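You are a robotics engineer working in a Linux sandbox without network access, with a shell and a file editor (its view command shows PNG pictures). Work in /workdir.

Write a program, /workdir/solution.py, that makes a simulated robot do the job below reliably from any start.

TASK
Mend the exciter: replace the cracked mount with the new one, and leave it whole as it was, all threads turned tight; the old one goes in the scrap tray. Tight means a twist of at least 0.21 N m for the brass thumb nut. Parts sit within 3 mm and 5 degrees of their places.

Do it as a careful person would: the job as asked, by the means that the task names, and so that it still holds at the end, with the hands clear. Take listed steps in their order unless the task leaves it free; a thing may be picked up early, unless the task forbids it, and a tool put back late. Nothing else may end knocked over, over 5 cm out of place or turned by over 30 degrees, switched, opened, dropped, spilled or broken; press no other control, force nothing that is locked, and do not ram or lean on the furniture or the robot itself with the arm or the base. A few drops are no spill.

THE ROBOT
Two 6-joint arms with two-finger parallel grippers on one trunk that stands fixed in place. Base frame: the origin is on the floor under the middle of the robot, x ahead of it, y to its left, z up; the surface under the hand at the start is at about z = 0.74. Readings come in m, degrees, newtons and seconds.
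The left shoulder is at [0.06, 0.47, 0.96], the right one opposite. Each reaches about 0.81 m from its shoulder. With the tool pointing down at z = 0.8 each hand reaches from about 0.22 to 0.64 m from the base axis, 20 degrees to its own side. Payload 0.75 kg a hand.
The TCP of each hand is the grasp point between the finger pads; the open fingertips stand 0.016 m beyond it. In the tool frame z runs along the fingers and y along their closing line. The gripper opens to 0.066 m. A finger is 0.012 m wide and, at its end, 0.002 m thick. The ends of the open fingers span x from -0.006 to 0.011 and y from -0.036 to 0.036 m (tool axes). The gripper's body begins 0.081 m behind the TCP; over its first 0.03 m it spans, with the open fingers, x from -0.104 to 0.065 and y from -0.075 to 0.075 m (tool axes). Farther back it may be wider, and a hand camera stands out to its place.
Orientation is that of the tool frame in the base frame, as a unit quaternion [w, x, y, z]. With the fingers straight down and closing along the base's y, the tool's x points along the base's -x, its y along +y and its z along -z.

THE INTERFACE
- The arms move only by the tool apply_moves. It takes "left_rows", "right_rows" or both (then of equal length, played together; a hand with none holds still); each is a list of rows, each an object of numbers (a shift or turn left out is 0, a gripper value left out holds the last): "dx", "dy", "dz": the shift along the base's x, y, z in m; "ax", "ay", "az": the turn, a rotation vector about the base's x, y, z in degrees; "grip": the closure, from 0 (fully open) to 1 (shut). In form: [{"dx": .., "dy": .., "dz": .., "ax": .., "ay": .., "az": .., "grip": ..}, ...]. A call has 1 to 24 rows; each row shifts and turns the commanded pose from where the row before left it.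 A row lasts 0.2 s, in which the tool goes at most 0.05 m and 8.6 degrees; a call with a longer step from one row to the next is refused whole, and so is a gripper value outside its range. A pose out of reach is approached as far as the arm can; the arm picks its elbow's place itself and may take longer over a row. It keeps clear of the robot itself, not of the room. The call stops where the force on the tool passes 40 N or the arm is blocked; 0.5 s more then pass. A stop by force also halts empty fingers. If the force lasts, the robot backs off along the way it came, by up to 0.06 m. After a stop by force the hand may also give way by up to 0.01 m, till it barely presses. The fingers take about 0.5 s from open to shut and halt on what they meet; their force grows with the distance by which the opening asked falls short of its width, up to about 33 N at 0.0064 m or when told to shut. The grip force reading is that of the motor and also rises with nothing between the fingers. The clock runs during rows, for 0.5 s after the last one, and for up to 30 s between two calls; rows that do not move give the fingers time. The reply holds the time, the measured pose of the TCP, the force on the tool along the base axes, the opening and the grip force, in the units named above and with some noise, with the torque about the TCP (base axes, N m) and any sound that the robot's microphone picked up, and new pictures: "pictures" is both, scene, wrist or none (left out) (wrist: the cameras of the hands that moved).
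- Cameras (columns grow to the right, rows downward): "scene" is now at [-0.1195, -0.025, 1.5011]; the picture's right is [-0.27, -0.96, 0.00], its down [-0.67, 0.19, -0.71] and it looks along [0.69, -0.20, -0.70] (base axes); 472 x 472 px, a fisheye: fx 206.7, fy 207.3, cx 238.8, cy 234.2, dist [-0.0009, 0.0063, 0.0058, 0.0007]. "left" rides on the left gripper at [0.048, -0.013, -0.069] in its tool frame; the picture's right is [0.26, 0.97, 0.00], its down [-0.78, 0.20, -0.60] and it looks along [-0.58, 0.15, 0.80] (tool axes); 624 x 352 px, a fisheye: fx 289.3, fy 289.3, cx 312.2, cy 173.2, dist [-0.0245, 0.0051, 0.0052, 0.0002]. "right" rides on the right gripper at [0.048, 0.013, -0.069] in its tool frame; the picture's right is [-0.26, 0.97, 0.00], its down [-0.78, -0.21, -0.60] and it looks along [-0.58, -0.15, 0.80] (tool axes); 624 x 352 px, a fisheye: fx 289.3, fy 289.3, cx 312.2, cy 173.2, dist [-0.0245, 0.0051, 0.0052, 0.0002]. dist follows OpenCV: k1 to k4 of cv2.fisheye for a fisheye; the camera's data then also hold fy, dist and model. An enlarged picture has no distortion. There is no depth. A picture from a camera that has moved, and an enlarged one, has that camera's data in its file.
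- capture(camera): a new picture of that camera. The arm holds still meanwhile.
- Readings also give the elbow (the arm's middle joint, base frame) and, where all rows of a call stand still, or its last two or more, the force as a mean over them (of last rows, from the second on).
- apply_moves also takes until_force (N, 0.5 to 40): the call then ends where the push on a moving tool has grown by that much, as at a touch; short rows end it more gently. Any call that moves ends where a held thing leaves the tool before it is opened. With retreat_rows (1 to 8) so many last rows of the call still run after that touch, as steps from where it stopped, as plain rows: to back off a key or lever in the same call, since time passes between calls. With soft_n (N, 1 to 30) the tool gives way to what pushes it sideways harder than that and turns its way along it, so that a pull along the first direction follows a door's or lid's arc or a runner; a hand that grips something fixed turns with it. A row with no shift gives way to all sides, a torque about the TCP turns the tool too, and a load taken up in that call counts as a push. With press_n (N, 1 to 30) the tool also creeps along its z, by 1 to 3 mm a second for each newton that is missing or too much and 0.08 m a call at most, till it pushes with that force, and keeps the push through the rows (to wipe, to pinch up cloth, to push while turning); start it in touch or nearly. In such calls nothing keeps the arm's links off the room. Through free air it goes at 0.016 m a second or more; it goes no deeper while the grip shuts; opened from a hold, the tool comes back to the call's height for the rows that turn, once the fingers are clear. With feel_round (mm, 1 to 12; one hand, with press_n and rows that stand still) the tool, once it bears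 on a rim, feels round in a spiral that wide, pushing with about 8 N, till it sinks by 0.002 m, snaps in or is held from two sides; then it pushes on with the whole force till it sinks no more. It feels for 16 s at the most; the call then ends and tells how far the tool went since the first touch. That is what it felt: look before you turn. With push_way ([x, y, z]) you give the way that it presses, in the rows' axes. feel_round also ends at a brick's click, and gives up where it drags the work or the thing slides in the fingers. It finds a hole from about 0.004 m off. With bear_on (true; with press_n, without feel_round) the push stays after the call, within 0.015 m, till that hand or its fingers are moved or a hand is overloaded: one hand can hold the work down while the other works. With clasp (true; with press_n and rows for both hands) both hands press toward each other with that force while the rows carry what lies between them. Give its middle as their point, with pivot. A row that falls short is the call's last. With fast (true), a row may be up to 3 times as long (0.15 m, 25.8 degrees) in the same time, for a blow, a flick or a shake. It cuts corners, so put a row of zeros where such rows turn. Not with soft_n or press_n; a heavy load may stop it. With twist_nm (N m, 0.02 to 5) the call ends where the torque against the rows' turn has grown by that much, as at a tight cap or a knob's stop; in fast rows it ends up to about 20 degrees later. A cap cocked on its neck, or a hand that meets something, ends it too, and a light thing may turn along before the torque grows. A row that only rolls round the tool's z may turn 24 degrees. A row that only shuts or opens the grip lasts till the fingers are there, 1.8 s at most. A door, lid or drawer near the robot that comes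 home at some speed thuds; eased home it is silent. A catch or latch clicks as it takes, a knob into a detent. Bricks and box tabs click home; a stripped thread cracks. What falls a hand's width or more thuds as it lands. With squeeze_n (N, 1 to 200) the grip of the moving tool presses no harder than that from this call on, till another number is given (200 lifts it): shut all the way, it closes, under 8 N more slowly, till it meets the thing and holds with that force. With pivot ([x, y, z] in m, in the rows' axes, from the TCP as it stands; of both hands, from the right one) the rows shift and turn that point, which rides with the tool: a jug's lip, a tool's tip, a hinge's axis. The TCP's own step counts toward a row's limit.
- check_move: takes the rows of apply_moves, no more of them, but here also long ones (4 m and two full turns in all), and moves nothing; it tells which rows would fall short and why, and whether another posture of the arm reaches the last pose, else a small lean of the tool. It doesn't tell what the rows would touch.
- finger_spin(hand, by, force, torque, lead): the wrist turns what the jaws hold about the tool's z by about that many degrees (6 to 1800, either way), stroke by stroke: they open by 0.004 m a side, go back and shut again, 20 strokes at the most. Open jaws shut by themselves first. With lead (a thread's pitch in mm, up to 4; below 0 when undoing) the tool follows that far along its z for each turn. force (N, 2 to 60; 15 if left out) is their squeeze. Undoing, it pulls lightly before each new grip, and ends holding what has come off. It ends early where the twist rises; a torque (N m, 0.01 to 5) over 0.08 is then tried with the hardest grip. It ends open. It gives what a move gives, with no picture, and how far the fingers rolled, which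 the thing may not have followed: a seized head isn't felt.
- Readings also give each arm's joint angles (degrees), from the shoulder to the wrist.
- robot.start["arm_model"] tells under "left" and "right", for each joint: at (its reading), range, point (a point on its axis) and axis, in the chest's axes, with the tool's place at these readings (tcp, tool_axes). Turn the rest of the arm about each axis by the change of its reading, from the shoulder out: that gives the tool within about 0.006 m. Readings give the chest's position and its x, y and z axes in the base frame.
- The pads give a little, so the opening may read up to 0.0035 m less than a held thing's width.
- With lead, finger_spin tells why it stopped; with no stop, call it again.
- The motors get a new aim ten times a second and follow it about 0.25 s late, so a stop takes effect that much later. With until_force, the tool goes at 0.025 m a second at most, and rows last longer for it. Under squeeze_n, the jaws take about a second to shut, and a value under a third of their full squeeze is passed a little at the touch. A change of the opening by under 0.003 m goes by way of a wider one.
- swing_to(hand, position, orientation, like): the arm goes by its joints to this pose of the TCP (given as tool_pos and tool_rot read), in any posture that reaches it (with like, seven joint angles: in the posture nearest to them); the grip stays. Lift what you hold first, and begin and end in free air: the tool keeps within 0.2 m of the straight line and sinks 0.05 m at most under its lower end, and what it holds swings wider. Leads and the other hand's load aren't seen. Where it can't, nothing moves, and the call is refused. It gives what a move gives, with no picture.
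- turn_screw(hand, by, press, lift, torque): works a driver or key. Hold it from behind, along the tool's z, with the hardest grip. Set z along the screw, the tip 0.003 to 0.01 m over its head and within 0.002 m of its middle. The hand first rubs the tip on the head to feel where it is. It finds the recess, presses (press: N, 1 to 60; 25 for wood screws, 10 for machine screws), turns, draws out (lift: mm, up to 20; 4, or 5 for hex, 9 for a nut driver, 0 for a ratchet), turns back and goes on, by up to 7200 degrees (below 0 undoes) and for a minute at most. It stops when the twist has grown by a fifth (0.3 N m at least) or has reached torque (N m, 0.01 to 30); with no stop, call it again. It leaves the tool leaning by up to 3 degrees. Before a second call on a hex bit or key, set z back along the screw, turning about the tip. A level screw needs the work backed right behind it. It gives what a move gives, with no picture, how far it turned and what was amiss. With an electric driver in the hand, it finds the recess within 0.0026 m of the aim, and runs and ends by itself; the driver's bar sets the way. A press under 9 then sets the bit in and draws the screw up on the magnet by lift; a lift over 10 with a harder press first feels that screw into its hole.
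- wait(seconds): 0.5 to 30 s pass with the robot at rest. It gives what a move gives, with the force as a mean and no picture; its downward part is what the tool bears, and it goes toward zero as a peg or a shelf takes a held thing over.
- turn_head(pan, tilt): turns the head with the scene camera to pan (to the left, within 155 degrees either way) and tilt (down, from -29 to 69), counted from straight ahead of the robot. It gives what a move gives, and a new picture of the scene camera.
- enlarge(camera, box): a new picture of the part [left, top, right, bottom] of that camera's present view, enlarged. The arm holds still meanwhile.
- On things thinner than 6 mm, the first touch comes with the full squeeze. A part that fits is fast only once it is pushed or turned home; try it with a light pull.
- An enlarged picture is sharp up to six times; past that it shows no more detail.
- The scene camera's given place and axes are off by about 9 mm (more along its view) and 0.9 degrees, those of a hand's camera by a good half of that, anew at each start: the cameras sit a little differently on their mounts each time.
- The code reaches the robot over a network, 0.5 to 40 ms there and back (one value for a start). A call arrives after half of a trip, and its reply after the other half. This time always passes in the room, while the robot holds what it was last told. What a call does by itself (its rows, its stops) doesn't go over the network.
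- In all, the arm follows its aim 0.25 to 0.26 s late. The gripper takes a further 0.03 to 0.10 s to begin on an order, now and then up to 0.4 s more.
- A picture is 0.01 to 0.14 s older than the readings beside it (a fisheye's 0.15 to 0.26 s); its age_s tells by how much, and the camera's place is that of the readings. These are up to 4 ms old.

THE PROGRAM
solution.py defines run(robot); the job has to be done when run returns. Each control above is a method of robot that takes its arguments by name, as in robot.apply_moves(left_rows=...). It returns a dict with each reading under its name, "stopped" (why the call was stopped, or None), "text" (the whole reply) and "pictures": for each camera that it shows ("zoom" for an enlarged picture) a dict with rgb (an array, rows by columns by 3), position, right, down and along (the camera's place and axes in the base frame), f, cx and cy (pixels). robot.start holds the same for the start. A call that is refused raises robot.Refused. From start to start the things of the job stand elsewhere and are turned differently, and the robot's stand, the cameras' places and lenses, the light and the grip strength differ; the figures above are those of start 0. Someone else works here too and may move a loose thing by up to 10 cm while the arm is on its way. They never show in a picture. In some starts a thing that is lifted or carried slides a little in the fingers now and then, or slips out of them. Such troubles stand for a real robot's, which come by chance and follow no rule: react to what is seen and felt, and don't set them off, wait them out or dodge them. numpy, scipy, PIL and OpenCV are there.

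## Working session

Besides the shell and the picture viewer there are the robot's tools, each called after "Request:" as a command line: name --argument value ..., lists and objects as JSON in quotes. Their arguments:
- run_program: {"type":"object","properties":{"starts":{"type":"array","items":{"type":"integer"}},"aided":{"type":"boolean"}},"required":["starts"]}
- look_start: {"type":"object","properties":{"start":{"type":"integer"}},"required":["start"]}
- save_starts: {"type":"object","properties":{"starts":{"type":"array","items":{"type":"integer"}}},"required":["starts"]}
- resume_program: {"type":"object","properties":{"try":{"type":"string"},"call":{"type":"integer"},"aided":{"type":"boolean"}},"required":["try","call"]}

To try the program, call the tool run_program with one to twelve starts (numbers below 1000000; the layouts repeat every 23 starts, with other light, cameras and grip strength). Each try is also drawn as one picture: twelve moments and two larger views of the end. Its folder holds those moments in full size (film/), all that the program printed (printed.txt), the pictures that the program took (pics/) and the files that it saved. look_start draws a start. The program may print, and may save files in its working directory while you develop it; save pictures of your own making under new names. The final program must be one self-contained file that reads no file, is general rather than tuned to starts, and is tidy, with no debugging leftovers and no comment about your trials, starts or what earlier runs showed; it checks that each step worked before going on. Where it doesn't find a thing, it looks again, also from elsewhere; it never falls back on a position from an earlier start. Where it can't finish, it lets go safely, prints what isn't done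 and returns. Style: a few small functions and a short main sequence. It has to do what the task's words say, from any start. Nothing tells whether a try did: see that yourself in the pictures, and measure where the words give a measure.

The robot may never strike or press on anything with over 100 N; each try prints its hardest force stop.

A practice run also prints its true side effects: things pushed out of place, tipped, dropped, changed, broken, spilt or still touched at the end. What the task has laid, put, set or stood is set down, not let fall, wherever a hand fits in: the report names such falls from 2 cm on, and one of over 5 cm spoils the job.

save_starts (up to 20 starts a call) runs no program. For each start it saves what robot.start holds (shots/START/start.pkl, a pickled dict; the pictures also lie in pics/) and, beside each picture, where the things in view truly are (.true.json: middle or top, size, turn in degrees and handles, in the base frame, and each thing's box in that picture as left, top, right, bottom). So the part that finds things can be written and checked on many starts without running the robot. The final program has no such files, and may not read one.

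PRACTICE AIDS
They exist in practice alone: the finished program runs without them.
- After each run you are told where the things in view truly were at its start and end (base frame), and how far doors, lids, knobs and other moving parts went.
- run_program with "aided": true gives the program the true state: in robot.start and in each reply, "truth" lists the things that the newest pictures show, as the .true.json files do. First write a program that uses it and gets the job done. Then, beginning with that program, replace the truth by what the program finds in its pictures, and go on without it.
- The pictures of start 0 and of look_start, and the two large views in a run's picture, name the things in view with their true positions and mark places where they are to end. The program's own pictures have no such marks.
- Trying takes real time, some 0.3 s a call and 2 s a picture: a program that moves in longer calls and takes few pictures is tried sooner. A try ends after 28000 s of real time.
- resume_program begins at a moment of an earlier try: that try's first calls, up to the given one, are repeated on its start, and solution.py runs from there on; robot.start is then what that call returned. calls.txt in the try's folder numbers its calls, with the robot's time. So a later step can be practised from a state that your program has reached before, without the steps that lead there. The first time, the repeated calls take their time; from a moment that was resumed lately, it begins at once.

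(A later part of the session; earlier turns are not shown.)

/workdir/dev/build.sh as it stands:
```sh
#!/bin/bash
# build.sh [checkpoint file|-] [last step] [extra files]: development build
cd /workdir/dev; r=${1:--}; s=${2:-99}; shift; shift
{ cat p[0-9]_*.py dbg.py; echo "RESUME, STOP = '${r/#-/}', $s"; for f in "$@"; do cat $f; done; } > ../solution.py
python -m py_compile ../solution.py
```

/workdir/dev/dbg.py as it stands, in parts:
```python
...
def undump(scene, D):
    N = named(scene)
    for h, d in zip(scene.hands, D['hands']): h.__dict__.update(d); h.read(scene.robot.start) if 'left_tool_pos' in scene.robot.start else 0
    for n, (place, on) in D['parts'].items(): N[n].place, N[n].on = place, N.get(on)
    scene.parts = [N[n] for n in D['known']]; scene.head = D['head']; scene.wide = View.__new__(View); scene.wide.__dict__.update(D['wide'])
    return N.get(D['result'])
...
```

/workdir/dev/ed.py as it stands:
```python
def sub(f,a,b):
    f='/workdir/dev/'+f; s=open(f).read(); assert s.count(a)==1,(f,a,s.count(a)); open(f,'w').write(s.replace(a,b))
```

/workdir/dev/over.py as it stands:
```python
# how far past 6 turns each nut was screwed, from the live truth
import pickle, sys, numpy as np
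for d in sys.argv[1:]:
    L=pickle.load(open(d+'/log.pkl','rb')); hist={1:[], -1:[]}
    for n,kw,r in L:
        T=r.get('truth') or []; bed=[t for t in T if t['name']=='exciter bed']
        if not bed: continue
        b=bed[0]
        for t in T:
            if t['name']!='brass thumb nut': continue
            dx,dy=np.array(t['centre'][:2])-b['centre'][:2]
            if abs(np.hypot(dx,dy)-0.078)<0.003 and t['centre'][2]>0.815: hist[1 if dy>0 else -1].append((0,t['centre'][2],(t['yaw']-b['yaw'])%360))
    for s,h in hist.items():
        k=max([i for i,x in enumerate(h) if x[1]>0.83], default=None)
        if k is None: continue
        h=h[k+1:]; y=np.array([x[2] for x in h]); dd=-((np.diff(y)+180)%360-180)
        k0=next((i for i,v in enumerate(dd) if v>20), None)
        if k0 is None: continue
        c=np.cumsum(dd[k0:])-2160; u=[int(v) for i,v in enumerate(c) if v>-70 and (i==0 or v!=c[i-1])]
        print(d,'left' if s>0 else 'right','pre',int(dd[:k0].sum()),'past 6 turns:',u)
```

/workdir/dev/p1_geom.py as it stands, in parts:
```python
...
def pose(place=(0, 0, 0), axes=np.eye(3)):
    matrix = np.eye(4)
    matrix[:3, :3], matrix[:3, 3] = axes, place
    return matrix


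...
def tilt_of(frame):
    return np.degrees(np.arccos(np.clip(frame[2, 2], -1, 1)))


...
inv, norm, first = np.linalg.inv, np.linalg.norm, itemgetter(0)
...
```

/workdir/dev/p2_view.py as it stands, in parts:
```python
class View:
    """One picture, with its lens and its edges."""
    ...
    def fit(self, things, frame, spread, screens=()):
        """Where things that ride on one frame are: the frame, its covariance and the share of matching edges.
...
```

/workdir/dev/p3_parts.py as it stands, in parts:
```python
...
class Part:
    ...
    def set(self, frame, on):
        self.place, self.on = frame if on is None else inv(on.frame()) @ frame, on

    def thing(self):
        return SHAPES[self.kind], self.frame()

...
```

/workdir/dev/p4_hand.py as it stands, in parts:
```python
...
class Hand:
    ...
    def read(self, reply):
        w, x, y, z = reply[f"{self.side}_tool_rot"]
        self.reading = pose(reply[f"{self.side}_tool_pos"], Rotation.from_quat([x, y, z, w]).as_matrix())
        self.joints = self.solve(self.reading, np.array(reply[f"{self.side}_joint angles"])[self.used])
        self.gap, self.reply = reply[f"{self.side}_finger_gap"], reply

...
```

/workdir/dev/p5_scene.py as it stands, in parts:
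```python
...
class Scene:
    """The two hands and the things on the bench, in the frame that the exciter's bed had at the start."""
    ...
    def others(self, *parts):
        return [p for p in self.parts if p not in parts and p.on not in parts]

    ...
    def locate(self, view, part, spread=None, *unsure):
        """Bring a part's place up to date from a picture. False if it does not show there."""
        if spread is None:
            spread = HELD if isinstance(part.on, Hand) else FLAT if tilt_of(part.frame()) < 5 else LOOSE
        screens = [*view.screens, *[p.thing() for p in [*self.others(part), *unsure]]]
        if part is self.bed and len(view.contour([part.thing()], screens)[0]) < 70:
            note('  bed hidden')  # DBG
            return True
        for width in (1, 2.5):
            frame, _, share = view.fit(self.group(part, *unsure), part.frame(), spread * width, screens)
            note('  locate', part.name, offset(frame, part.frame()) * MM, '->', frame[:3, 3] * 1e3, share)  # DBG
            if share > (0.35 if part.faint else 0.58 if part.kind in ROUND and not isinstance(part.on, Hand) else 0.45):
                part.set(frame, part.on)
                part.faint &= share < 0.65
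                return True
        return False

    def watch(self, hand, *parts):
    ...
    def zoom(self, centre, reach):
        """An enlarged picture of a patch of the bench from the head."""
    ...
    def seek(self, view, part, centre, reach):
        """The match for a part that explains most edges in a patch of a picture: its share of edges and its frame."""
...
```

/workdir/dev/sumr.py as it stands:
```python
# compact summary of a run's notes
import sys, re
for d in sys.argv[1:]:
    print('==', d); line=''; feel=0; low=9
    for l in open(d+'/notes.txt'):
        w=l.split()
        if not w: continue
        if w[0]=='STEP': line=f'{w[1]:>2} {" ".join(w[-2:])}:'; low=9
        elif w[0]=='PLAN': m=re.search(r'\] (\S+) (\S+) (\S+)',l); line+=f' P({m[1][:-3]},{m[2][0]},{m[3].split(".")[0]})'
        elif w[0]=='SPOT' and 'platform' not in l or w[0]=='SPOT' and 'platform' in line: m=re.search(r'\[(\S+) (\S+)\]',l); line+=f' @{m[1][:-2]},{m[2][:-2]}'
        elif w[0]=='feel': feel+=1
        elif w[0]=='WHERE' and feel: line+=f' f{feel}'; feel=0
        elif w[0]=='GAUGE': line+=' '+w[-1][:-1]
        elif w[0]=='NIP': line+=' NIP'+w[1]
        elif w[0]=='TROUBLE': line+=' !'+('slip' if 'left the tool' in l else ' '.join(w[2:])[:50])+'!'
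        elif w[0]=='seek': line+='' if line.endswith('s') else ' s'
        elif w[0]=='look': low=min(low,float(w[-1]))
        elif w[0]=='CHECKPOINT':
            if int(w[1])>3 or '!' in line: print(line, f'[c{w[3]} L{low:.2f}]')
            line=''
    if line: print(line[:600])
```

```bash
cd /workdir/dev; grep -n "faint" p*.py; grep -n "AMPLE" p7_work.py; python - <<'E'
from ed import sub
sub('p5_scene.py','''                part.set(frame, part.on)
                return True
        return False
''','''                part.set(frame, part.on)
                part.faint &= share < 0.65
                return True
        return False
''')
E
./build.sh; cat > t17.py <<'E'
# offline: seek the flipped nut in the pictures of run 035_13
import json, pickle, sys, glob
for f in sorted(glob.glob('p[0-9]_*.py')): exec(open(f).read())
def note(*a): print(*[np.round(x,2) if not isinstance(x,str) else x for x in a])
def load(f):
    p=json.load(open(f[:-4]+'.json')); p['rgb']=cv2.imread(f)[...,::-1].copy(); return p
exec(open('dbg.py').read().split('def named')[1].split('def dump')[0].join(['def named','']))
exec('def undump'+open('dbg.py').read().split('def undump')[1].split('def run')[0])
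class R: start=pickle.load(open('/workdir/shots/13/start.pkl','rb'))
sc=Scene(R); undump(sc,pickle.load(open('../runs/035_start13/ck05.ck','rb')))
for f in sorted(glob.glob('../runs/035_start13/pics/*zoom.png'))[3:7]:
    v=View(load(f)); v.pose=sc.head@v.pose; p=sc.nuts[0]
    fr,_,sh=v.fit([q.thing() for q in sc.others(p)],pose(),[.002]*3+[.2]*3); v.pose=inv(fr)@v.pose
    note=lambda *a:0
    sh,fr=sc.seek(v,p,np.array([0,.078,0]),(.17,.15)); print(f[-16:],sh,fr[:3,3]*1e3,tilt_of(fr))
E
time python t17.py
```

```text
p3_parts.py:45:        self.faint = False
p5_scene.py:145:            if share > (0.35 if part.faint else 0.58 if part.kind in ROUND and not isinstance(part.on, Hand) else 0.45):
p5_scene.py:249:        """Seek a part until it shows. One that turns up where it was lost only shows faintly there."""
p5_scene.py:253:                part.faint = part.place is not None and norm(offset(frame, part.frame())[:2]) < 0.008
220:SEATING, TIGHT, AMPLE = 0.12, 0.26, 0.33
287:        if twist < AMPLE and grips(hand, nut):
304:        if twist > AMPLE or min(twist, before) > TIGHT:
ics/013_zoom.png 0.924453775856465 [-0.10862029 78.13516963 60.9902232 ] 0.0004817091995967827
ics/309_zoom.png 0.6915026895034477 [-9.69827815 46.60404045 60.99618927] 179.99913818750065
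ics/321_zoom.png 0.797821903105577 [-9.69554031 46.60842083 60.99656407] 179.99929755335472
ics/333_zoom.png 0.7021189260929295 [-9.72004559 46.88622166 60.99744062] 179.99918893795345
real	0m16.952s
user	0m27.012s
sys	0m2.655s
```

Request:
run_program --starts '[13,1,2,4,7,9,14,16,19,33]' --aided true

```text
start 13: the program ran to its end; ended at 1609 s after 787 calls; force stops 0; side effects: none; picture: runs/036_start13/film.png
truly, at the start (base frame, m): exciter bed middle [0.495, 0.015, 0.791], turned -90.0 degrees; motor platform middle [0.495, 0.015, 0.817], turned -90.0 degrees; mount middle [0.379, 0.13, 0.758], turned -179.0 degrees; top bush middle [0.495, 0.093, 0.805], turned -90.0 degrees; mount middle [0.495, -0.063, 0.778], turned -90.0 degrees; top bush middle [0.495, -0.063, 0.805], turned -90.0 degrees; brass thumb nut middle [0.495, 0.093, 0.82], turned -90.0 degrees; brass thumb nut middle [0.495, -0.063, 0.82], turned -90.0 degrees; cracked mount middle [0.495, 0.093, 0.778], turned -90.0 degrees; scrap tray top [0.47, -0.23, 0.756], turned -90.0 degrees; scrap tray middle [0.47, -0.23, 0.767], turned -90.0 degrees; exciter repair board middle [0.53, 0.015, 0.746], turned -90.0 degrees
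truly, at the end (base frame, m): exciter bed middle [0.5, 0.014, 0.791], turned -89.0 degrees; motor platform middle [0.5, 0.013, 0.817], turned -89.0 degrees; mount middle [0.499, 0.091, 0.778], turned 139.0 degrees; top bush middle [0.499, 0.091, 0.805], turned -107.0 degrees; brass thumb nut middle [0.499, 0.092, 0.82], turned -174.0 degrees; cracked mount middle [0.472, -0.228, 0.768], turned -129.0 degrees; scrap tray top [0.472, -0.23, 0.756], turned -90.0 degrees; scrap tray middle [0.472, -0.23, 0.767], turned -90.0 degrees
TROUBLE put_on the left nut is not where it was
all done

start 1: the program ran to its end; ended at 2451 s after 999 calls; force stops 0; side effects: none; picture: runs/036_start1/film.png
truly, at the start (base frame, m): exciter bed middle [0.494, 0.021, 0.791], turned -92.0 degrees; motor platform middle [0.494, 0.021, 0.817], turned -92.0 degrees; mount middle [0.393, 0.286, 0.761], turned -104.0 degrees; top bush middle [0.496, 0.099, 0.805], turned -92.0 degrees; mount middle [0.492, -0.057, 0.778], turned -92.0 degrees; top bush middle [0.492, -0.057, 0.805], turned -92.0 degrees; brass thumb nut middle [0.496, 0.099, 0.82], turned -92.0 degrees; brass thumb nut middle [0.492, -0.057, 0.82], turned -92.0 degrees; cracked mount middle [0.496, 0.099, 0.778], turned -92.0 degrees; scrap tray top [0.462, -0.223, 0.756], turned -92.0 degrees; scrap tray middle [0.462, -0.223, 0.767], turned -92.0 degrees; exciter repair board middle [0.529, 0.02, 0.746], turned -92.0 degrees
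truly, at the end (base frame, m): exciter bed middle [0.498, 0.022, 0.791], turned -92.0 degrees; motor platform middle [0.499, 0.022, 0.817], turned -92.0 degrees; mount middle [0.501, 0.099, 0.778], turned -150.0 degrees; top bush middle [0.501, 0.099, 0.805], turned -92.0 degrees; mount middle [0.496, -0.056, 0.778], turned -92.0 degrees; brass thumb nut middle [0.501, 0.099, 0.82], turned 143.0 degrees; cracked mount middle [0.464, -0.221, 0.768], turned -132.0 degrees; scrap tray top [0.465, -0.221, 0.756], turned -91.0 degrees; scrap tray middle [0.465, -0.221, 0.767], turned -91.0 degrees
TROUBLE take_off the left hand was stopped in row 8 (left hand): the held thing left the tool; the commande
TROUBLE take_off the platform is not to be seen
TROUBLE take_off the platform is not to be seen
TROUBLE take_off the platform is not to be seen
all done

start 2: the program ran to its end; ended at 1579 s after 779 calls; force stops 0; side effects: none; picture: runs/036_start2/film.png
truly, at the start (base frame, m): exciter bed middle [0.493, -0.011, 0.791], turned -91.0 degrees; motor platform middle [0.493, -0.011, 0.817], turned -91.0 degrees; mount middle [0.379, 0.029, 0.759], turned -176.0 degrees; top bush middle [0.494, 0.067, 0.805], turned -91.0 degrees; mount middle [0.492, -0.089, 0.778], turned -91.0 degrees; top bush middle [0.492, -0.089, 0.805], turned -91.0 degrees; brass thumb nut middle [0.494, 0.067, 0.82], turned -91.0 degrees; brass thumb nut middle [0.492, -0.089, 0.82], turned -91.0 degrees; cracked mount middle [0.494, 0.067, 0.778], turned -91.0 degrees; scrap tray top [0.465, -0.256, 0.756], turned -91.0 degrees; exciter repair board middle [0.528, -0.012, 0.746], turned -91.0 degrees; scrap tray middle [0.465, -0.256, 0.767], turned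 -91.0 degrees
truly, at the end (base frame, m): exciter bed middle [0.499, -0.011, 0.791], turned -92.0 degrees; motor platform middle [0.499, -0.011, 0.817], turned -91.0 degrees; mount middle [0.501, 0.066, 0.778], turned 156.0 degrees; top bush middle [0.501, 0.066, 0.805], turned -93.0 degrees; mount middle [0.497, -0.089, 0.778], turned -92.0 degrees; brass thumb nut middle [0.501, 0.067, 0.82], turned 137.0 degrees; brass thumb nut middle [0.497, -0.089, 0.82], turned 137.0 degrees; cracked mount middle [0.471, -0.253, 0.768], turned -145.0 degrees; scrap tray top [0.468, -0.255, 0.756], turned -91.0 degrees; scrap tray middle [0.468, -0.255, 0.767], turned -91.0 degrees
TROUBLE put_on the left hand was stopped in row 8 (left hand): the held thing left the tool; the commande
all done

start 4: the program ran to its end; ended at 1055 s after 505 calls; force stops 1, the hardest at 40 N; side effects: ex motor is still touched; picture: runs/036_start4/film.png
truly, at the start (base frame, m): exciter bed middle [0.495, 0.015, 0.791], turned -90.0 degrees; motor platform middle [0.495, 0.015, 0.817], turned -90.0 degrees; mount middle [0.381, 0.269, 0.759], turned 67.0 degrees; top bush middle [0.495, 0.093, 0.805], turned -90.0 degrees; mount middle [0.495, -0.063, 0.778], turned -90.0 degrees; top bush middle [0.495, -0.063, 0.805], turned -90.0 degrees; brass thumb nut middle [0.495, 0.093, 0.82], turned -90.0 degrees; brass thumb nut middle [0.495, -0.063, 0.82], turned -90.0 degrees; cracked mount middle [0.495, 0.093, 0.778], turned -90.0 degrees; scrap tray top [0.47, -0.23, 0.756], turned -90.0 degrees; exciter repair board middle [0.53, 0.015, 0.746], turned -90.0 degrees; scrap tray middle [0.47, -0.23, 0.767], turned -90.0 degrees
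truly, at the end (base frame, m): exciter bed middle [0.503, 0.011, 0.791], turned -91.0 degrees; motor platform middle [0.591, 0.185, 0.82], turned -75.0 degrees; mount middle [0.504, 0.089, 0.778], turned 26.0 degrees; top bush middle [0.475, 0.265, 0.759], turned -76.0 degrees; mount middle [0.501, -0.068, 0.778], turned -91.0 degrees; top bush middle [0.586, -0.274, 0.759], turned -112.0 degrees; brass thumb nut middle [0.497, 0.193, 0.759], turned -122.0 degrees; brass thumb nut middle [0.577, -0.203, 0.759], turned 141.0 degrees; cracked mount middle [0.474, -0.228, 0.768], turned -116.0 degrees; scrap tray top [0.473, -0.23, 0.756], turned -90.0 degrees; exciter repair board middle [0.531, 0.015, 0.746], turned -90.0 degrees; red t-shirt middle [0.786, 0.385, 0.751]; exciter leaflet middle [0.79, -0.052, 0.873], turned -88.0 degrees; scrap tray middle [0.473, -0.23, 0.767], turned -90.0 degrees
TROUBLE put_on the left hand was stopped in row 8 (left hand): the held thing left the tool; the commande
TROUBLE put_on the platform does not go down
TROUBLE put_on the left hand was stopped in row 11 (left hand): the force on the tool passed its limit at
TROUBLE put_on a pose is out of the left arm's reach
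TROUBLE put_on a pose is out of the left arm's reach
TROUBLE put_on a pose is out of the left arm's reach
TROUBLE put_on a pose is out of the left arm's reach
TROUBLE put_on a pose is out of the left arm's reach
TROUBLE put_on a pose is out of the left arm's reach
TROUBLE put_on a pose is out of the left arm's reach
TROUBLE put_on a pose is out of the left arm's reach
FAILED put on the platform    note('STEP', k, words); attempt(scene, *step); dump(scene, k, None)
                            ~~~~~~~^^^^^^^^^^^^^^
  File "solution.py", line 1291, in attempt
    raise Trouble(trouble)
<run_path>.Trouble: a pose is out of the left arm's reach

start 7: the program ran to its end; ended at 1651 s after 806 calls; force stops 0; side effects: none; picture: runs/036_start7/film.png
truly, at the start (base frame, m): exciter bed middle [0.493, -0.077, 0.791], turned -90.0 degrees; motor platform middle [0.493, -0.077, 0.817], turned -90.0 degrees; mount middle [0.461, 0.203, 0.764], turned 117.0 degrees; top bush middle [0.494, 0.001, 0.805], turned -90.0 degrees; mount middle [0.493, -0.155, 0.778], turned -90.0 degrees; top bush middle [0.493, -0.155, 0.805], turned -90.0 degrees; brass thumb nut middle [0.494, 0.001, 0.82], turned -90.0 degrees; brass thumb nut middle [0.493, -0.155, 0.82], turned -90.0 degrees; cracked mount middle [0.494, 0.001, 0.778], turned -90.0 degrees; scrap tray top [0.466, -0.321, 0.756], turned -90.0 degrees; scrap tray middle [0.466, -0.321, 0.767], turned -90.0 degrees; exciter repair board middle [0.528, -0.077, 0.746], turned -90.0 degrees
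truly, at the end (base frame, m): exciter bed middle [0.497, -0.075, 0.791], turned -89.0 degrees; motor platform middle [0.498, -0.075, 0.817], turned -89.0 degrees; top bush middle [0.496, 0.003, 0.805], turned -98.0 degrees; mount middle [0.498, -0.153, 0.778], turned -89.0 degrees; top bush middle [0.498, -0.153, 0.805], turned -86.0 degrees; brass thumb nut middle [0.496, 0.003, 0.82], turned -2.0 degrees; brass thumb nut middle [0.498, -0.153, 0.82], turned -125.0 degrees; cracked mount middle [0.47, -0.319, 0.768], turned -167.0 degrees; scrap tray top [0.47, -0.32, 0.756], turned -90.0 degrees; scrap tray middle [0.47, -0.32, 0.767], turned -90.0 degrees
all done

start 9: the program ran to its end; ended at 1666 s after 824 calls; force stops 0; side effects: none; picture: runs/036_start9/film.png
truly, at the start (base frame, m): exciter bed middle [0.499, -0.079, 0.791], turned -92.0 degrees; motor platform middle [0.499, -0.079, 0.817], turned -92.0 degrees; mount middle [0.447, 0.178, 0.764], turned 0.0 degrees; top bush middle [0.501, -0.001, 0.805], turned -92.0 degrees; brass thumb nut middle [0.501, -0.001, 0.82], turned -92.0 degrees; cracked mount middle [0.501, -0.001, 0.778], turned -92.0 degrees; scrap tray top [0.467, -0.324, 0.756], turned -92.0 degrees; scrap tray middle [0.467, -0.324, 0.767], turned -92.0 degrees; exciter repair board middle [0.534, -0.08, 0.746], turned -92.0 degrees
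truly, at the end (base frame, m): exciter bed middle [0.499, -0.079, 0.791], turned -91.0 degrees; motor platform middle [0.5, -0.078, 0.817], turned -91.0 degrees; mount middle [0.501, -0.001, 0.778], turned -40.0 degrees; top bush middle [0.501, 0.0, 0.805], turned -53.0 degrees; mount middle [0.498, -0.157, 0.778], turned -91.0 degrees; top bush middle [0.499, -0.156, 0.805], turned -89.0 degrees; brass thumb nut middle [0.5, -0.001, 0.82], turned -139.0 degrees; brass thumb nut middle [0.498, -0.157, 0.82], turned -170.0 degrees; cracked mount middle [0.471, -0.322, 0.768], turned -149.0 degrees; scrap tray top [0.469, -0.323, 0.756], turned -92.0 degrees; scrap tray middle [0.469, -0.323, 0.767], turned -92.0 degrees
all done

start 14: the program ran to its end; ended at 1722 s after 855 calls; force stops 0; side effects: none; picture: runs/036_start14/film.png
truly, at the start (base frame, m): exciter bed middle [0.49, -0.072, 0.791], turned -91.0 degrees; motor platform middle [0.49, -0.072, 0.817], turned -91.0 degrees; mount middle [0.396, 0.2, 0.764], turned 8.0 degrees; top bush middle [0.491, 0.006, 0.805], turned -91.0 degrees; mount middle [0.489, -0.15, 0.778], turned -91.0 degrees; top bush middle [0.489, -0.15, 0.805], turned -91.0 degrees; brass thumb nut middle [0.491, 0.006, 0.82], turned -91.0 degrees; brass thumb nut middle [0.489, -0.15, 0.82], turned -91.0 degrees; cracked mount middle [0.491, 0.006, 0.778], turned -91.0 degrees; scrap tray top [0.463, -0.317, 0.756], turned -91.0 degrees; exciter repair board middle [0.525, -0.072, 0.746], turned -91.0 degrees; scrap tray middle [0.463, -0.317, 0.767], turned -91.0 degrees
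truly, at the end (base frame, m): exciter bed middle [0.493, -0.07, 0.791], turned -89.0 degrees; motor platform middle [0.493, -0.07, 0.817], turned -89.0 degrees; mount middle [0.493, 0.008, 0.778], turned -29.0 degrees; top bush middle [0.493, 0.007, 0.805], turned -90.0 degrees; brass thumb nut middle [0.492, 0.008, 0.82], turned -16.0 degrees; brass thumb nut middle [0.494, -0.148, 0.82], turned -141.0 degrees; cracked mount middle [0.466, -0.316, 0.768], turned -162.0 degrees; scrap tray top [0.467, -0.315, 0.756], turned -90.0 degrees; scrap tray middle [0.467, -0.315, 0.767], turned -90.0 degrees
TROUBLE put_on the right hand was stopped in row 14 (right hand): the held thing left the tool; the comma
TROUBLE put_on the left hand was stopped in row 8 (left hand): the held thing left the tool; the commande
all done

start 16: the program ran to its end; ended at 1706 s after 863 calls; force stops 0; side effects: none; picture: runs/036_start16/film.png
truly, at the start (base frame, m): exciter bed middle [0.491, 0.032, 0.791], turned -92.0 degrees; motor platform middle [0.491, 0.032, 0.817], turned -92.0 degrees; mount middle [0.38, 0.297, 0.758], turned 54.0 degrees; top bush middle [0.493, 0.11, 0.805], turned -92.0 degrees; mount middle [0.488, -0.046, 0.778], turned -92.0 degrees; top bush middle [0.488, -0.046, 0.805], turned -92.0 degrees; brass thumb nut middle [0.493, 0.11, 0.82], turned -92.0 degrees; brass thumb nut middle [0.488, -0.046, 0.82], turned -92.0 degrees; cracked mount middle [0.493, 0.11, 0.778], turned -92.0 degrees; scrap tray top [0.456, -0.212, 0.756], turned -92.0 degrees; scrap tray middle [0.456, -0.212, 0.767], turned -92.0 degrees; exciter repair board middle [0.526, 0.031, 0.746], turned -92.0 degrees
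truly, at the end (base frame, m): exciter bed middle [0.499, 0.029, 0.791], turned -92.0 degrees; motor platform middle [0.499, 0.029, 0.817], turned -92.0 degrees; top bush middle [0.502, 0.107, 0.805], turned -92.0 degrees; mount middle [0.496, -0.049, 0.778], turned -93.0 degrees; brass thumb nut middle [0.501, 0.107, 0.82], turned -174.0 degrees; cracked mount middle [0.46, -0.212, 0.768], turned -132.0 degrees; scrap tray top [0.459, -0.212, 0.756], turned -92.0 degrees; scrap tray middle [0.459, -0.212, 0.767], turned -92.0 degrees
TROUBLE put_on the platform does not go down
all done

start 19: the program ran to its end; ended at 2310 s after 1274 calls; force stops 0; side effects: none; picture: runs/036_start19/film.png
truly, at the start (base frame, m): exciter bed middle [0.495, 0.015, 0.791], turned -90.0 degrees; motor platform middle [0.495, 0.015, 0.817], turned -90.0 degrees; mount middle [0.384, 0.275, 0.76], turned 60.0 degrees; top bush middle [0.495, 0.093, 0.805], turned -90.0 degrees; mount middle [0.495, -0.063, 0.778], turned -90.0 degrees; top bush middle [0.495, -0.063, 0.805], turned -90.0 degrees; brass thumb nut middle [0.495, 0.093, 0.82], turned -90.0 degrees; brass thumb nut middle [0.495, -0.063, 0.82], turned -90.0 degrees; cracked mount middle [0.495, 0.093, 0.778], turned -90.0 degrees; scrap tray top [0.47, -0.23, 0.756], turned -90.0 degrees; scrap tray middle [0.47, -0.23, 0.767], turned -90.0 degrees; exciter repair board middle [0.53, 0.015, 0.746], turned -90.0 degrees
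truly, at the end (base frame, m): exciter bed middle [0.501, 0.013, 0.791], turned -91.0 degrees; motor platform middle [0.501, 0.012, 0.817], turned -92.0 degrees; mount middle [0.504, 0.09, 0.778], turned -1.0 degrees; top bush middle [0.504, 0.09, 0.805], turned -62.0 degrees; mount middle [0.499, -0.065, 0.778], turned -91.0 degrees; top bush middle [0.5, -0.065, 0.805], turned -68.0 degrees; brass thumb nut middle [0.503, 0.091, 0.82], turned -164.0 degrees; brass thumb nut middle [0.499, -0.065, 0.82], turned 177.0 degrees; cracked mount middle [0.473, -0.228, 0.768], turned -130.0 degrees; scrap tray top [0.473, -0.23, 0.756], turned -90.0 degrees; scrap tray middle [0.473, -0.23, 0.767], turned -90.0 degrees
TROUBLE put_on the right bush does not go on
TROUBLE put_on the right nut does not go on
TROUBLE put_on the right nut does not go on
all done

start 33: the program ran to its end; ended at 1529 s after 735 calls; force stops 0; side effects: none; picture: runs/036_start33/film.png
truly, at the start (base frame, m): exciter bed middle [0.549, 0.152, 0.791], turned -89.0 degrees; motor platform middle [0.549, 0.152, 0.817], turned -89.0 degrees; mount middle [0.471, 0.412, 0.764], turned -39.0 degrees; top bush middle [0.547, 0.23, 0.805], turned -89.0 degrees; mount middle [0.55, 0.074, 0.778], turned -89.0 degrees; top bush middle [0.55, 0.074, 0.805], turned -89.0 degrees; brass thumb nut middle [0.547, 0.23, 0.82], turned -89.0 degrees; brass thumb nut middle [0.55, 0.074, 0.82], turned -89.0 degrees; cracked mount middle [0.547, 0.23, 0.778], turned -89.0 degrees; scrap tray top [0.528, -0.093, 0.756], turned -89.0 degrees; scrap tray middle [0.528, -0.093, 0.767], turned -89.0 degrees
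truly, at the end (base frame, m): exciter bed middle [0.552, 0.151, 0.791], turned -89.0 degrees; motor platform middle [0.553, 0.151, 0.817], turned -89.0 degrees; mount middle [0.552, 0.229, 0.778], turned -28.0 degrees; top bush middle [0.552, 0.229, 0.805], turned -93.0 degrees; mount middle [0.553, 0.073, 0.778], turned -90.0 degrees; top bush middle [0.553, 0.073, 0.805], turned -90.0 degrees; brass thumb nut middle [0.552, 0.229, 0.82], turned -159.0 degrees; brass thumb nut middle [0.553, 0.073, 0.82], turned 76.0 degrees; cracked mount middle [0.53, -0.09, 0.768], turned -163.0 degrees; scrap tray top [0.531, -0.092, 0.756], turned -89.0 degrees
all done
```

```bash
cd /workdir/runs; cp ../solution.py ../dev/build036.txt; python ../dev/sumr.py 036_* | grep -E '^==|!|^1[0-8]' | sed -E 's/ \[c[0-9]+ L(0\.[5-9]|9)[0-9.]*\]//' | cut -c1-330; python ../dev/over.py 036_*
```

```text
== 036_start1
 8 the platform: @100,200 P(5,l,35) !slip! s !the platform is not to be seen! s !the platform is not to be seen! s !the platform is not to be seen! s @100,200 P(5,l,35)
10 the tray: @-17,21 P(0,l,20) P(3,r,30)
11 new mount: @-40,300 P(4,l,16) P(0,l,15) f3 0.8
12 the platform: P(17,l,25) f3 0.3
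13 left bush: P(5,l,15) f2 0.0
14 left nut: P(5,l,15) f3 6.7
15 left nut: 6.5 4.9 3.5 2.0 0.7 NIP0.38 -0.0
16 right bush: P(5,r,15) f3 -0.4
17 right nut: P(5,r,15) f3 6.7
18 right nut: 5.3 3.6 2.0 0.6 -0.4 NIP0.34 -0.5
== 036_start13
10 the tray: @-19,19 P(1,l,20) P(3,r,30)
11 new mount: @30,160 P(3,l,23) P(0,l,20) f2 2.2
12 the platform: P(15,l,20) f2 1.4
13 left bush: P(5,l,15) f3 -0.1
14 left nut: P(5,l,15) !the left nut is not where it was! s P(5,l,15) f2 7.1
15 left nut: 6.0 4.2 2.7 1.2 -0.0 NIP0.40 -0.4
16 right bush: P(5,r,15) f2 -0.2
17 right nut: P(5,r,15) f3 7.0
18 right nut: 5.9 4.6 2.7 1.1 -0.0 NIP0.38 -0.5
== 036_start14
10 the tray: P(2,r,25)
11 new mount: P(1,l,20) f2 1.0
12 the platform: P(4,r,15) !slip! s P(8,r,10) f3 0.3
13 left bush: P(5,l,20) f2 0.3
14 left nut: P(6,l,20) !slip! s P(5,l,20) f14 f14 f7 6.6
15 left nut: 5.3 3.7 2.5 0.8 -0.5 NIP0.36 -0.0
16 right bush: P(6,r,15) f2 0.0
17 right nut: P(6,r,10) f1 6.2
18 right nut: 4.8 3.2 1.7 0.1 -1.0 NIP0.39 -1.9
== 036_start16
10 the tray: @-17,20 P(0,l,20) P(3,r,30)
11 new mount: @-0,300 P(4,l,9) P(1,l,15) f2 0.7
12 the platform: P(11,l,20) f2 f6 !the platform does not go down! @100,150 P(9,l,25) f3 0.4
13 left bush: P(5,l,15) f4 0.1
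14 left nut: P(5,l,15) f4 6.4
15 left nut: 4.7 3.1 2.0 0.8 -0.6 NIP0.38 -1.0
16 right bush: P(5,r,15) f2 0.3
17 right nut: P(5,r,15) f6 7.6
18 right nut: 6.5 5.3 3.2 1.5 0.1 NIP0.35 0.0
== 036_start19
10 the tray: @-16,20 P(0,l,20) P(4,r,35)
11 new mount: @-40,300 P(4,l,16) P(0,l,15) f4 1.9
12 the platform: P(12,l,25) f4 0.5
13 left bush: P(5,l,15) f3 -0.1
14 left nut: P(5,l,15) f11 6.2
15 left nut: 4.7 2.9 1.7 0.1 -1.0 NIP0.40 -1.2
16 right bush: P(6,r,20) f14 f14 f14 f14 f14 !the right bush does not go on! @110,-300 P(5,r,20) f14 f11 0.7
17 right nut: P(5,r,20) f14 f14 f14 f14 f14 !the right nut does not go on! @80,-250 P(5,r,20) f14 f14 f14 f14 f14 !the right nut does not go on! @80,-250 P(5,r,20) f13 7.8
18 right nut: 6.4 5.0 3.5 1.8 0.6 NIP0.37 0.3
== 036_start2
10 the tray: P(5,r,35)
11 new mount: @-30,240 P(4,l,44) !slip! s @-30,240 P(3,l,23) P(0,l,20) f2 1.0
12 the platform: P(10,r,20) f1 0.4
13 left bush: P(5,l,15) f2 0.2
14 left nut: P(5,l,20) f2 6.7
15 left nut: 5.5 3.9 2.2 0.7 -0.3 NIP0.35 -0.6
16 right bush: P(5,r,15) f1 -0.2
17 right nut: P(6,r,10) f2 7.3
18 right nut: 6.9 5.1 3.9 2.4 0.8 NIP0.35 0.3
== 036_start33
10 the tray: @-40,-150 P(2,l,25) P(10,r,30)
11 new mount: P(1,l,15) f4 0.7
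12 the platform: P(2,l,20) f2 0.5
13 left bush: P(5,l,15) f4 -0.3
14 left nut: P(5,l,15) f7 6.2
15 left nut: 5.6 4.3 2.8 1.2 0.0 NIP0.43 -0.4
16 right bush: P(5,l,20) f2 -0.2
17 right nut: P(5,l,20) f2 7.1
18 right nut: 5.2 3.6 2.6 1.1 -0.5 NIP0.38 -0.3
== 036_start4
10 the tray: @-17,20 P(1,l,15) P(3,r,30)
11 new mount: @20,300 P(3,l,30) !slip! s @20,300 P(3,l,16) P(0,l,15) f4 0.5
12 the platform: P(12,l,25) f11 !the platform does not go down! @100,170 P(15,l,20) !the left hand was stopped in row 11 (left hand): t! @80,220 !a pose is out of the left arm's reach! @80,220 !a pose is out of the left arm's reach! @80,220 !a pose is out of the left arm's reach! @80,220 !a pose is out of the left arm's reach! @
== 036_start7
10 the tray: P(2,r,25)
11 new mount: P(1,l,25) f2 1.5
12 the platform: P(8,r,15) f2 0.6
13 left bush: P(7,l,25) f2 -0.1
14 left nut: P(7,l,25) f3 6.3
15 left nut: 5.3 3.9 2.7 1.6 0.5 -0.2 NIP0.27 -0.2 NIP0.35 -0.6
16 right bush: P(7,r,10) f2 -0.3
17 right nut: P(6,r,15) f2 6.5
18 right nut: 5.7 4.3 2.5 1.2 0.0 NIP0.38 -1.3
== 036_start9
10 the tray: P(2,r,25)
11 new mount: P(3,l,30) f3 1.2
12 the platform: P(5,r,15) f2 0.6
13 left bush: P(9,l,30) f3 0.4
14 left nut: P(8,l,25) f2 6.8
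15 left nut: 5.5 4.0 2.7 1.3 0.1 -0.4 NIP0.34 -1.7
16 right bush: P(7,r,10) f3 -0.1
17 right nut: P(6,r,15) f3 6.5
18 right nut: 5.5 4.1 2.6 1.1 -0.2 NIP0.38 -1.2
036_start1 left pre 0 past 6 turns: [4, 14, 17, 22, 21]
036_start1 right pre 0 past 6 turns: [4, 13, 17, 21]
036_start13 left pre 0 past 6 turns: [1, 14, 18, 22, 21, 22, 21, 22]
036_start13 right pre 0 past 6 turns: [3, 16, 20, 24]
036_start14 left pre 0 past 6 turns: [-55, 4, 23, 28, 32, 37, 36, 37]
036_start14 right pre 0 past 6 turns: [4, 14, 15, 19, 23]
036_start16 left pre 0 past 6 turns: [2, 13, 17, 21, 22, 21]
036_start16 right pre 0 past 6 turns: [3, 14, 18, 22]
036_start19 left pre 2 past 6 turns: [-1, 0, 2, 6, 11, 15, 19, 18, 19]
036_start19 right pre 0 past 6 turns: [3, 12, 16, 21, 24]
036_start2 left pre 0 past 6 turns: [1, 12, 16, 20, 23, 22]
036_start2 right pre 0 past 6 turns: [4, 13, 12, 16, 17]
036_start33 left pre 0 past 6 turns: [3, 13, 17, 22]
036_start33 right pre 1 past 6 turns: [2, 31, 30, 31, 34, 38, 42]
036_start7 left pre 0 past 6 turns: [-55, -11, -10, 7, 12, 16, 20, 21, 24]
036_start7 right pre 0 past 6 turns: [-68, 13, 17, 21, 22]
036_start9 left pre 0 past 6 turns: [-17, 12, 16, 21, 23]
036_start9 right pre 0 past 6 turns: [-64, 12, 11, 12, 15, 20, 24]
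```

```bash
cd /workdir/runs; awk '/STEP 12/{f=1} f' 036_start4/notes.txt | grep -v -e '^look' | sed -E 's/ sag .*miss/ miss/' | head -95 | cut -c1-190
```

```text
STEP 12 put on the platform
PLAN platform [2.4 0.8 79.1] 12.55 left 25 -75.39 -90.98
   mv l - short [0.0 0.1 0.1 0.1 -0.2 -0.0] ways [-1.0 -1.0] dq [-3.1 -3.2] q3 61 miss [-0.3 -0.3 -1.1 -0.0 0.0 -0.0] 
   mv l - short [-0.0 0.0 -0.1 0.3 0.2 -0.1] ways [1.0 -1.0] dq [6.0 -8.4] q3 53 miss [-0.4 -0.4 0.4 -0.2 0.2 -0.0] 
   mv l S short [-0.0 0.3 0.3 0.2 -0.2 0.2] ways [0.0 1.0] dq [-0.3 4.1] q3 57 miss [-0.9 -0.0 -4.0 0.3 2.1 0.3] 
  locate platform [0.2 -0.8 -0.1 -0.0 -0.0 -0.1] -> [102.3 168.6 -0.0] 0.85
  shot 73
   mv l - short [0.1 -0.3 0.4 0.0 -0.3 0.2] ways [1.0 -1.0] dq [5.8 -5.1] q3 52 miss [-0.5 -0.9 1.1 -0.1 -0.1 0.2] 
  locate platform [0.2 -0.3 -0.1 -0.0 0.0 -0.0] -> [102.5 168.3 -0.2] 0.70
  shot 74
   settle 0 [-0.1 -1.1 -36.7 -0.1 -0.1 0.2]
   mv l - short [0.0 0.0 -0.2 0.0 0.1 0.3] ways [1.0 1.0] dq [3.1 1.5] q3 53 miss [0.7 -0.8 1.3 -0.1 -0.0 0.2] 
   settle 0 [0.7 -0.8 1.3 -0.1 -0.0 0.2]
at l tip [101.8 169.1 22.5] z [6.0 -23.4] F [-0.9 1.1 3.6] Tz -0.13 gap 56.20 0.00 q6 -66.7 t 937.2 
shut l tip [101.9 169.2 22.2] z [6.0 -23.4] F [2.4 0.2 7.3] Tz -0.18 gap 40.50 32.80 q6 -66.7 t 938.5 
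   mv l - short [-0.0 -1.9 -1.0 0.3 0.8 0.2] ways [0.0 -1.0] dq [1.9 -21.2] q3 31 miss [2.3 -1.7 26.1 -3.1 -7.1 -0.0] [0.0 -0.8 -0.9 0.1 0.3 0.1]
lifted l tip [97.8 171.7 106.5] z [-0.6 -20.5] F [13.1 -5.3 -12.7] Tz 0.09 gap 40.50 32.90 q6 -55.8 t 942.6 
  locate platform [-0.8 1.0 1.0 -0.5 0.6 0.2] -> [93.8 174.2 85.7] 0.73
  shot 75
   mv l S short [-0.0 -1.1 0.0 0.2 0.0 -0.0] ways [0.0 -1.0] dq [1.1 -4.6] q3 27 miss [1.0 -0.9 11.9 -0.5 -0.8 -0.0] [0.0 -0.8 -0.9 0.1 0.3 0.1]
   mv l - short [-0.0 -0.4 0.6 0.2 -0.2 -0.2] ways [0.0 -1.0] dq [0.4 -2.7] q3 25 miss [-0.8 0.4 0.4 -1.8 -2.6 -0.1] [-0.0 -0.8 -0.7 0.1 0.3 0.1]
   mv l - short [0.1 1.0 -0.9 0.0 0.4 0.1] ways [0.0 1.0] dq [-1.0 2.5] q3 26 miss [-0.4 -0.6 -5.7 -1.6 -2.6 -0.0] [-0.0 -0.8 -1.0 0.1 0.5 0.1]
  bed hidden
  locate platform [0.0 -0.2 0.0 -0.2 -0.0 -0.0] -> [46.5 89.7 106.7] 0.73
  shot 76
   mv l - short [0.1 1.2 -0.1 0.1 -0.2 0.0] ways [0.0 1.0] dq [-1.2 1.8] q3 29 miss [-1.4 -1.0 -12.7 -0.1 0.1 -0.0] [0.0 -0.8 -1.1 0.1 0.4 0.2]
   mv l S short [-0.1 0.8 1.1 0.5 -0.6 -0.3] ways [0.0 1.0] dq [-0.8 4.4] q3 34 miss [-1.8 2.0 -14.8 0.4 1.1 0.1] [0.0 -0.8 -0.7 0.1 0.2 0.0]
  bed hidden
  locate platform [0.2 -0.0 0.1 -0.2 -0.2 0.1] -> [6.0 -1.3 100.7] 0.74
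  shot 77
   settle 4 [0.0 0.3 -0.9 0.9 1.0 0.1]
  WHERE [0.6 -0.9 5.0] [-1.0 0.9] -0.09 F [10.0 -7.7 -2.4] gap 40.30 964.80
   feel 0 [0.2 -0.2 1.0 -0.9 -1.1 -0.3] [0.0 0.0] [15.5 -12.0 -1.1]
   feel 1 [-0.3 0.1 0.9 -0.9 -1.0 0.1] [-0.0 0.0] [18.7 -14.4 -0.2]
   feel 2 [-0.3 0.2 0.9 -0.8 -1.0 0.1] [0.0 -0.0] [16.6 -14.9 0.6]
   feel 3 [-0.3 0.4 1.0 -0.8 -1.0 0.1] [0.2 0.2] [16.2 -13.1 -1.5]
   feel 4 [-0.5 0.3 0.9 -0.8 -1.1 -0.1] [-0.5 -0.1] [16.0 -13.0 -0.9]
   feel 5 [-0.3 -0.0 0.9 -1.1 -1.1 0.1] [0.6 -0.4] [18.8 -13.4 0.7]
   feel 6 [-1.3 2.5 -0.2 -0.3 -0.7 0.5] [-0.3 1.0] [8.5 -8.4 -4.4]
   feel 7 [-1.7 1.3 -1.8 -0.8 -0.9 0.1] [-0.6 -1.1] [2.5 -1.7 -5.0]
   feel 8 [-1.2 1.5 -1.7 -1.1 -1.0 -0.3] [1.4 0.5] [10.8 -7.3 -2.4]
   feel 9 [-1.4 1.5 -2.3 -1.1 -1.2 -0.4] [-1.6 0.7] [5.4 -4.5 -4.8]
   feel 10 [-0.8 0.9 -4.4 -0.9 -1.3 0.3] [0.8 -1.8] [7.7 -4.9 -3.7]
  bed hidden
  locate platform [-0.1 1.0 0.1 1.7 0.1 0.0] -> [2.5 2.1 74.6] 0.66
  shot 78
  WHERE [0.1 1.3 -4.4] [-1.3 -0.8] 0.32 F [7.5 -4.6 -4.1] gap 40.30 975.80
   mv l - short [0.3 2.1 0.5 -0.5 -0.7 -0.2] ways [1.0 0.0] dq [1.4 0.7] q3 42 miss [-4.5 1.8 -26.1 1.6 1.1 -0.3] [0.0 -0.8 -0.7 0.1 0.2 0.0]
  bed hidden
  locate platform [-2.6 1.4 1.9 1.6 4.1 -0.3] -> [3.1 -0.4 62.4] 0.68
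  shot 79
  WHERE [0.8 -1.2 -16.7] [2.8 -0.1] 0.20 F [-7.1 8.2 13.2] gap 39.80 981.20
   mv l S short [0.2 2.0 0.9 -0.3 -1.3 -0.7] ways [0.0 1.0] dq [-2.0 4.4] q3 47 miss [-3.7 2.6 -27.0 0.8 -0.3 -0.4] [0.0 -0.8 -0.7 0.1 0.2 0.0]
  bed hidden
  locate platform [-1.8 0.7 1.1 1.0 2.7 -0.4] -> [5.0 -1.7 61.8] 0.72
  shot 80
  WHERE [2.8 -2.5 -17.2] [2.9 0.0] -0.02 F [3.2 1.2 10.4] gap 39.50 985.40
   mv l S short [0.2 1.9 1.2 -0.3 -1.4 -0.6] ways [0.0 1.0] dq [-1.9 4.1] q3 51 miss [-4.2 2.9 -27.3 0.5 -0.6 -0.2] [0.0 -0.8 -0.7 0.1 0.2 0.0]
  bed hidden
  locate platform [-0.4 0.5 0.3 0.7 0.6 -0.1] -> [5.3 -1.9 61.7] 0.70
  shot 81
  WHERE [3.1 -2.7 -17.4] [1.3 -0.1] 0.01 F [1.8 3.3 12.0] gap 39.50 989.50
TROUBLE put_on the platform does not go down
SPOT platform 11.47 [100.0 170.0] 15.00
   mv l - short [0.0 -0.9 0.5 0.1 -0.4 -0.2] ways [0.0 -1.0] dq [0.9 -10.5] q3 40 miss [0.0 -0.7 7.1 -2.1 -2.6 -0.0] [0.0 -0.8 -0.4 0.2 0.0 -0.0]
   mv l - short [-0.0 -1.0 0.1 -0.1 0.2 0.2] ways [0.0 0.0] dq [1.0 -2.8] q3 37 miss [-0.1 0.3 9.2 -4.6 -12.1 0.3] [0.0 -0.8 -0.4 0.2 0.0 -0.0]
   mv l - short [0.1 1.3 1.0 0.0 -0.6 -0.3] ways [0.0 1.0] dq [-1.3 15.7] q3 54 miss [-5.9 2.2 -19.6 -1.1 -6.5 0.1] [0.1 -0.8 -0.0 0.2 -0.3 -0.2]
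  locate platform [0.0 -0.2 -0.1 -0.3 0.0 -0.0] -> [99.5 171.0 40.2] 0.72
  shot 82
   mv l S short [-0.1 0.6 -0.2 -0.1 0.4 0.3] ways [0.0 1.0] dq [-0.6 10.2] q3 62 miss [-1.6 1.1 -5.3 -0.0 -0.7 0.1] [0.1 -0.8 -0.0 0.2 -0.3 -0.2]
down l tip [104.0 167.7 19.8] z [13.6 -24.7] F [9.4 -3.8 -4.6] Tz -0.17 gap 39.50 32.70 q6 -72.5 t 1008.2 
  part [1.1 -1.0 1.3] 0.73
   mv l - short [0.0 0.1 0.3 -0.0 -0.2 0.1] ways [-1.0 -1.0] dq [-4.4 -1.1] q3 62 miss [-1.2 0.2 -2.5 0.1 0.2 0.1] 
  shot 83
  locate platform [3.5 -1.0 0.4 -0.0 0.0 -0.3] -> [104.7 168.0 0.4] 0.57
   mv l - short [0.0 0.2 -0.1 -0.0 -0.0 -0.3] ways [-1.0 -1.0] dq [-5.2 -5.2] q3 56 miss [0.2 -0.4 -1.5 0.1 -0.1 -0.3] 
PLAN platform [2.4 0.8 79.1] 15.79 left 20 -75.40 -90.98
   mv l - short [-0.0 -0.1 0.1 0.1 0.0 -0.1] ways [1.0 -1.0] dq [11.9 -17.8] q3 39 miss [-0.1 0.3 1.0 -0.1 -0.0 -0.1] 
   mv l S short [0.0 0.6 -0.5 0.1 0.2 0.1] ways [0.0 1.0] dq [-0.6 4.2] q3 42 miss [0.1 -0.5 -3.1 0.2 0.8 0.1] 
  locate platform [-0.4 1.4 0.2 -0.0 0.0 -0.1] -> [104.2 169.4 0.6] 0.47
  shot 84
   mv l - short [0.1 0.4 -0.9 -0.2 0.5 0.4] ways [1.0 -1.0] dq [4.7 -2.9] q3 39 miss [0.5 -1.0 0.2 0.1 0.1 0.1] 
  locate platform [-0.1 1.5 0.2 -0.0 -0.0 0.4] -> [104.2 171.0 0.8] 0.43
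  locate platform [-0.8 1.6 2.4 -0.0 -0.1 0.4] -> [103.5 171.0 3.0] 0.61
  shot 85
   settle 0 [-0.2 -0.0 -34.8 0.1 0.1 0.0]
   mv l - short [0.0 -0.0 0.0 -0.1 -0.1 0.2] ways [1.0 1.0] dq [2.7 1.4] q3 41 miss [0.3 0.1 0.2 0.1 -0.0 0.2] 
   settle 0 [0.3 0.1 0.2 0.1 -0.0 0.2]
at l tip [103.1 171.0 26.9] z [4.8 -19.0] F [0.1 -1.2 4.0] Tz -0.11 gap 56.00 0.10 q6 -60.1 t 1032.9 
shut l tip [103.1 170.8 26.5] z [4.9 -19.1] F [-9.8 3.8 3.9] Tz 0.09 gap 40.70 33.10 q6 -60.2 t 1034.7 
STOPPED stopped in row 11 (left hand): the force on the tool passed its limit at 40 N (the readings are from after the stop); the commanded pose is now the measured one
TROUBLE put_on the left hand was stopped in row 11 (left hand): the force on the tool passed its limit at 40 N (the readings are from after the stop); the commanded pose is now the measured 
SPOT platform 20.00 [80.0 220.0] -15.00
TROUBLE put_on a pose is out of the left arm's reach
SPOT platform 20.05 [80.0 220.0] -15.00
```

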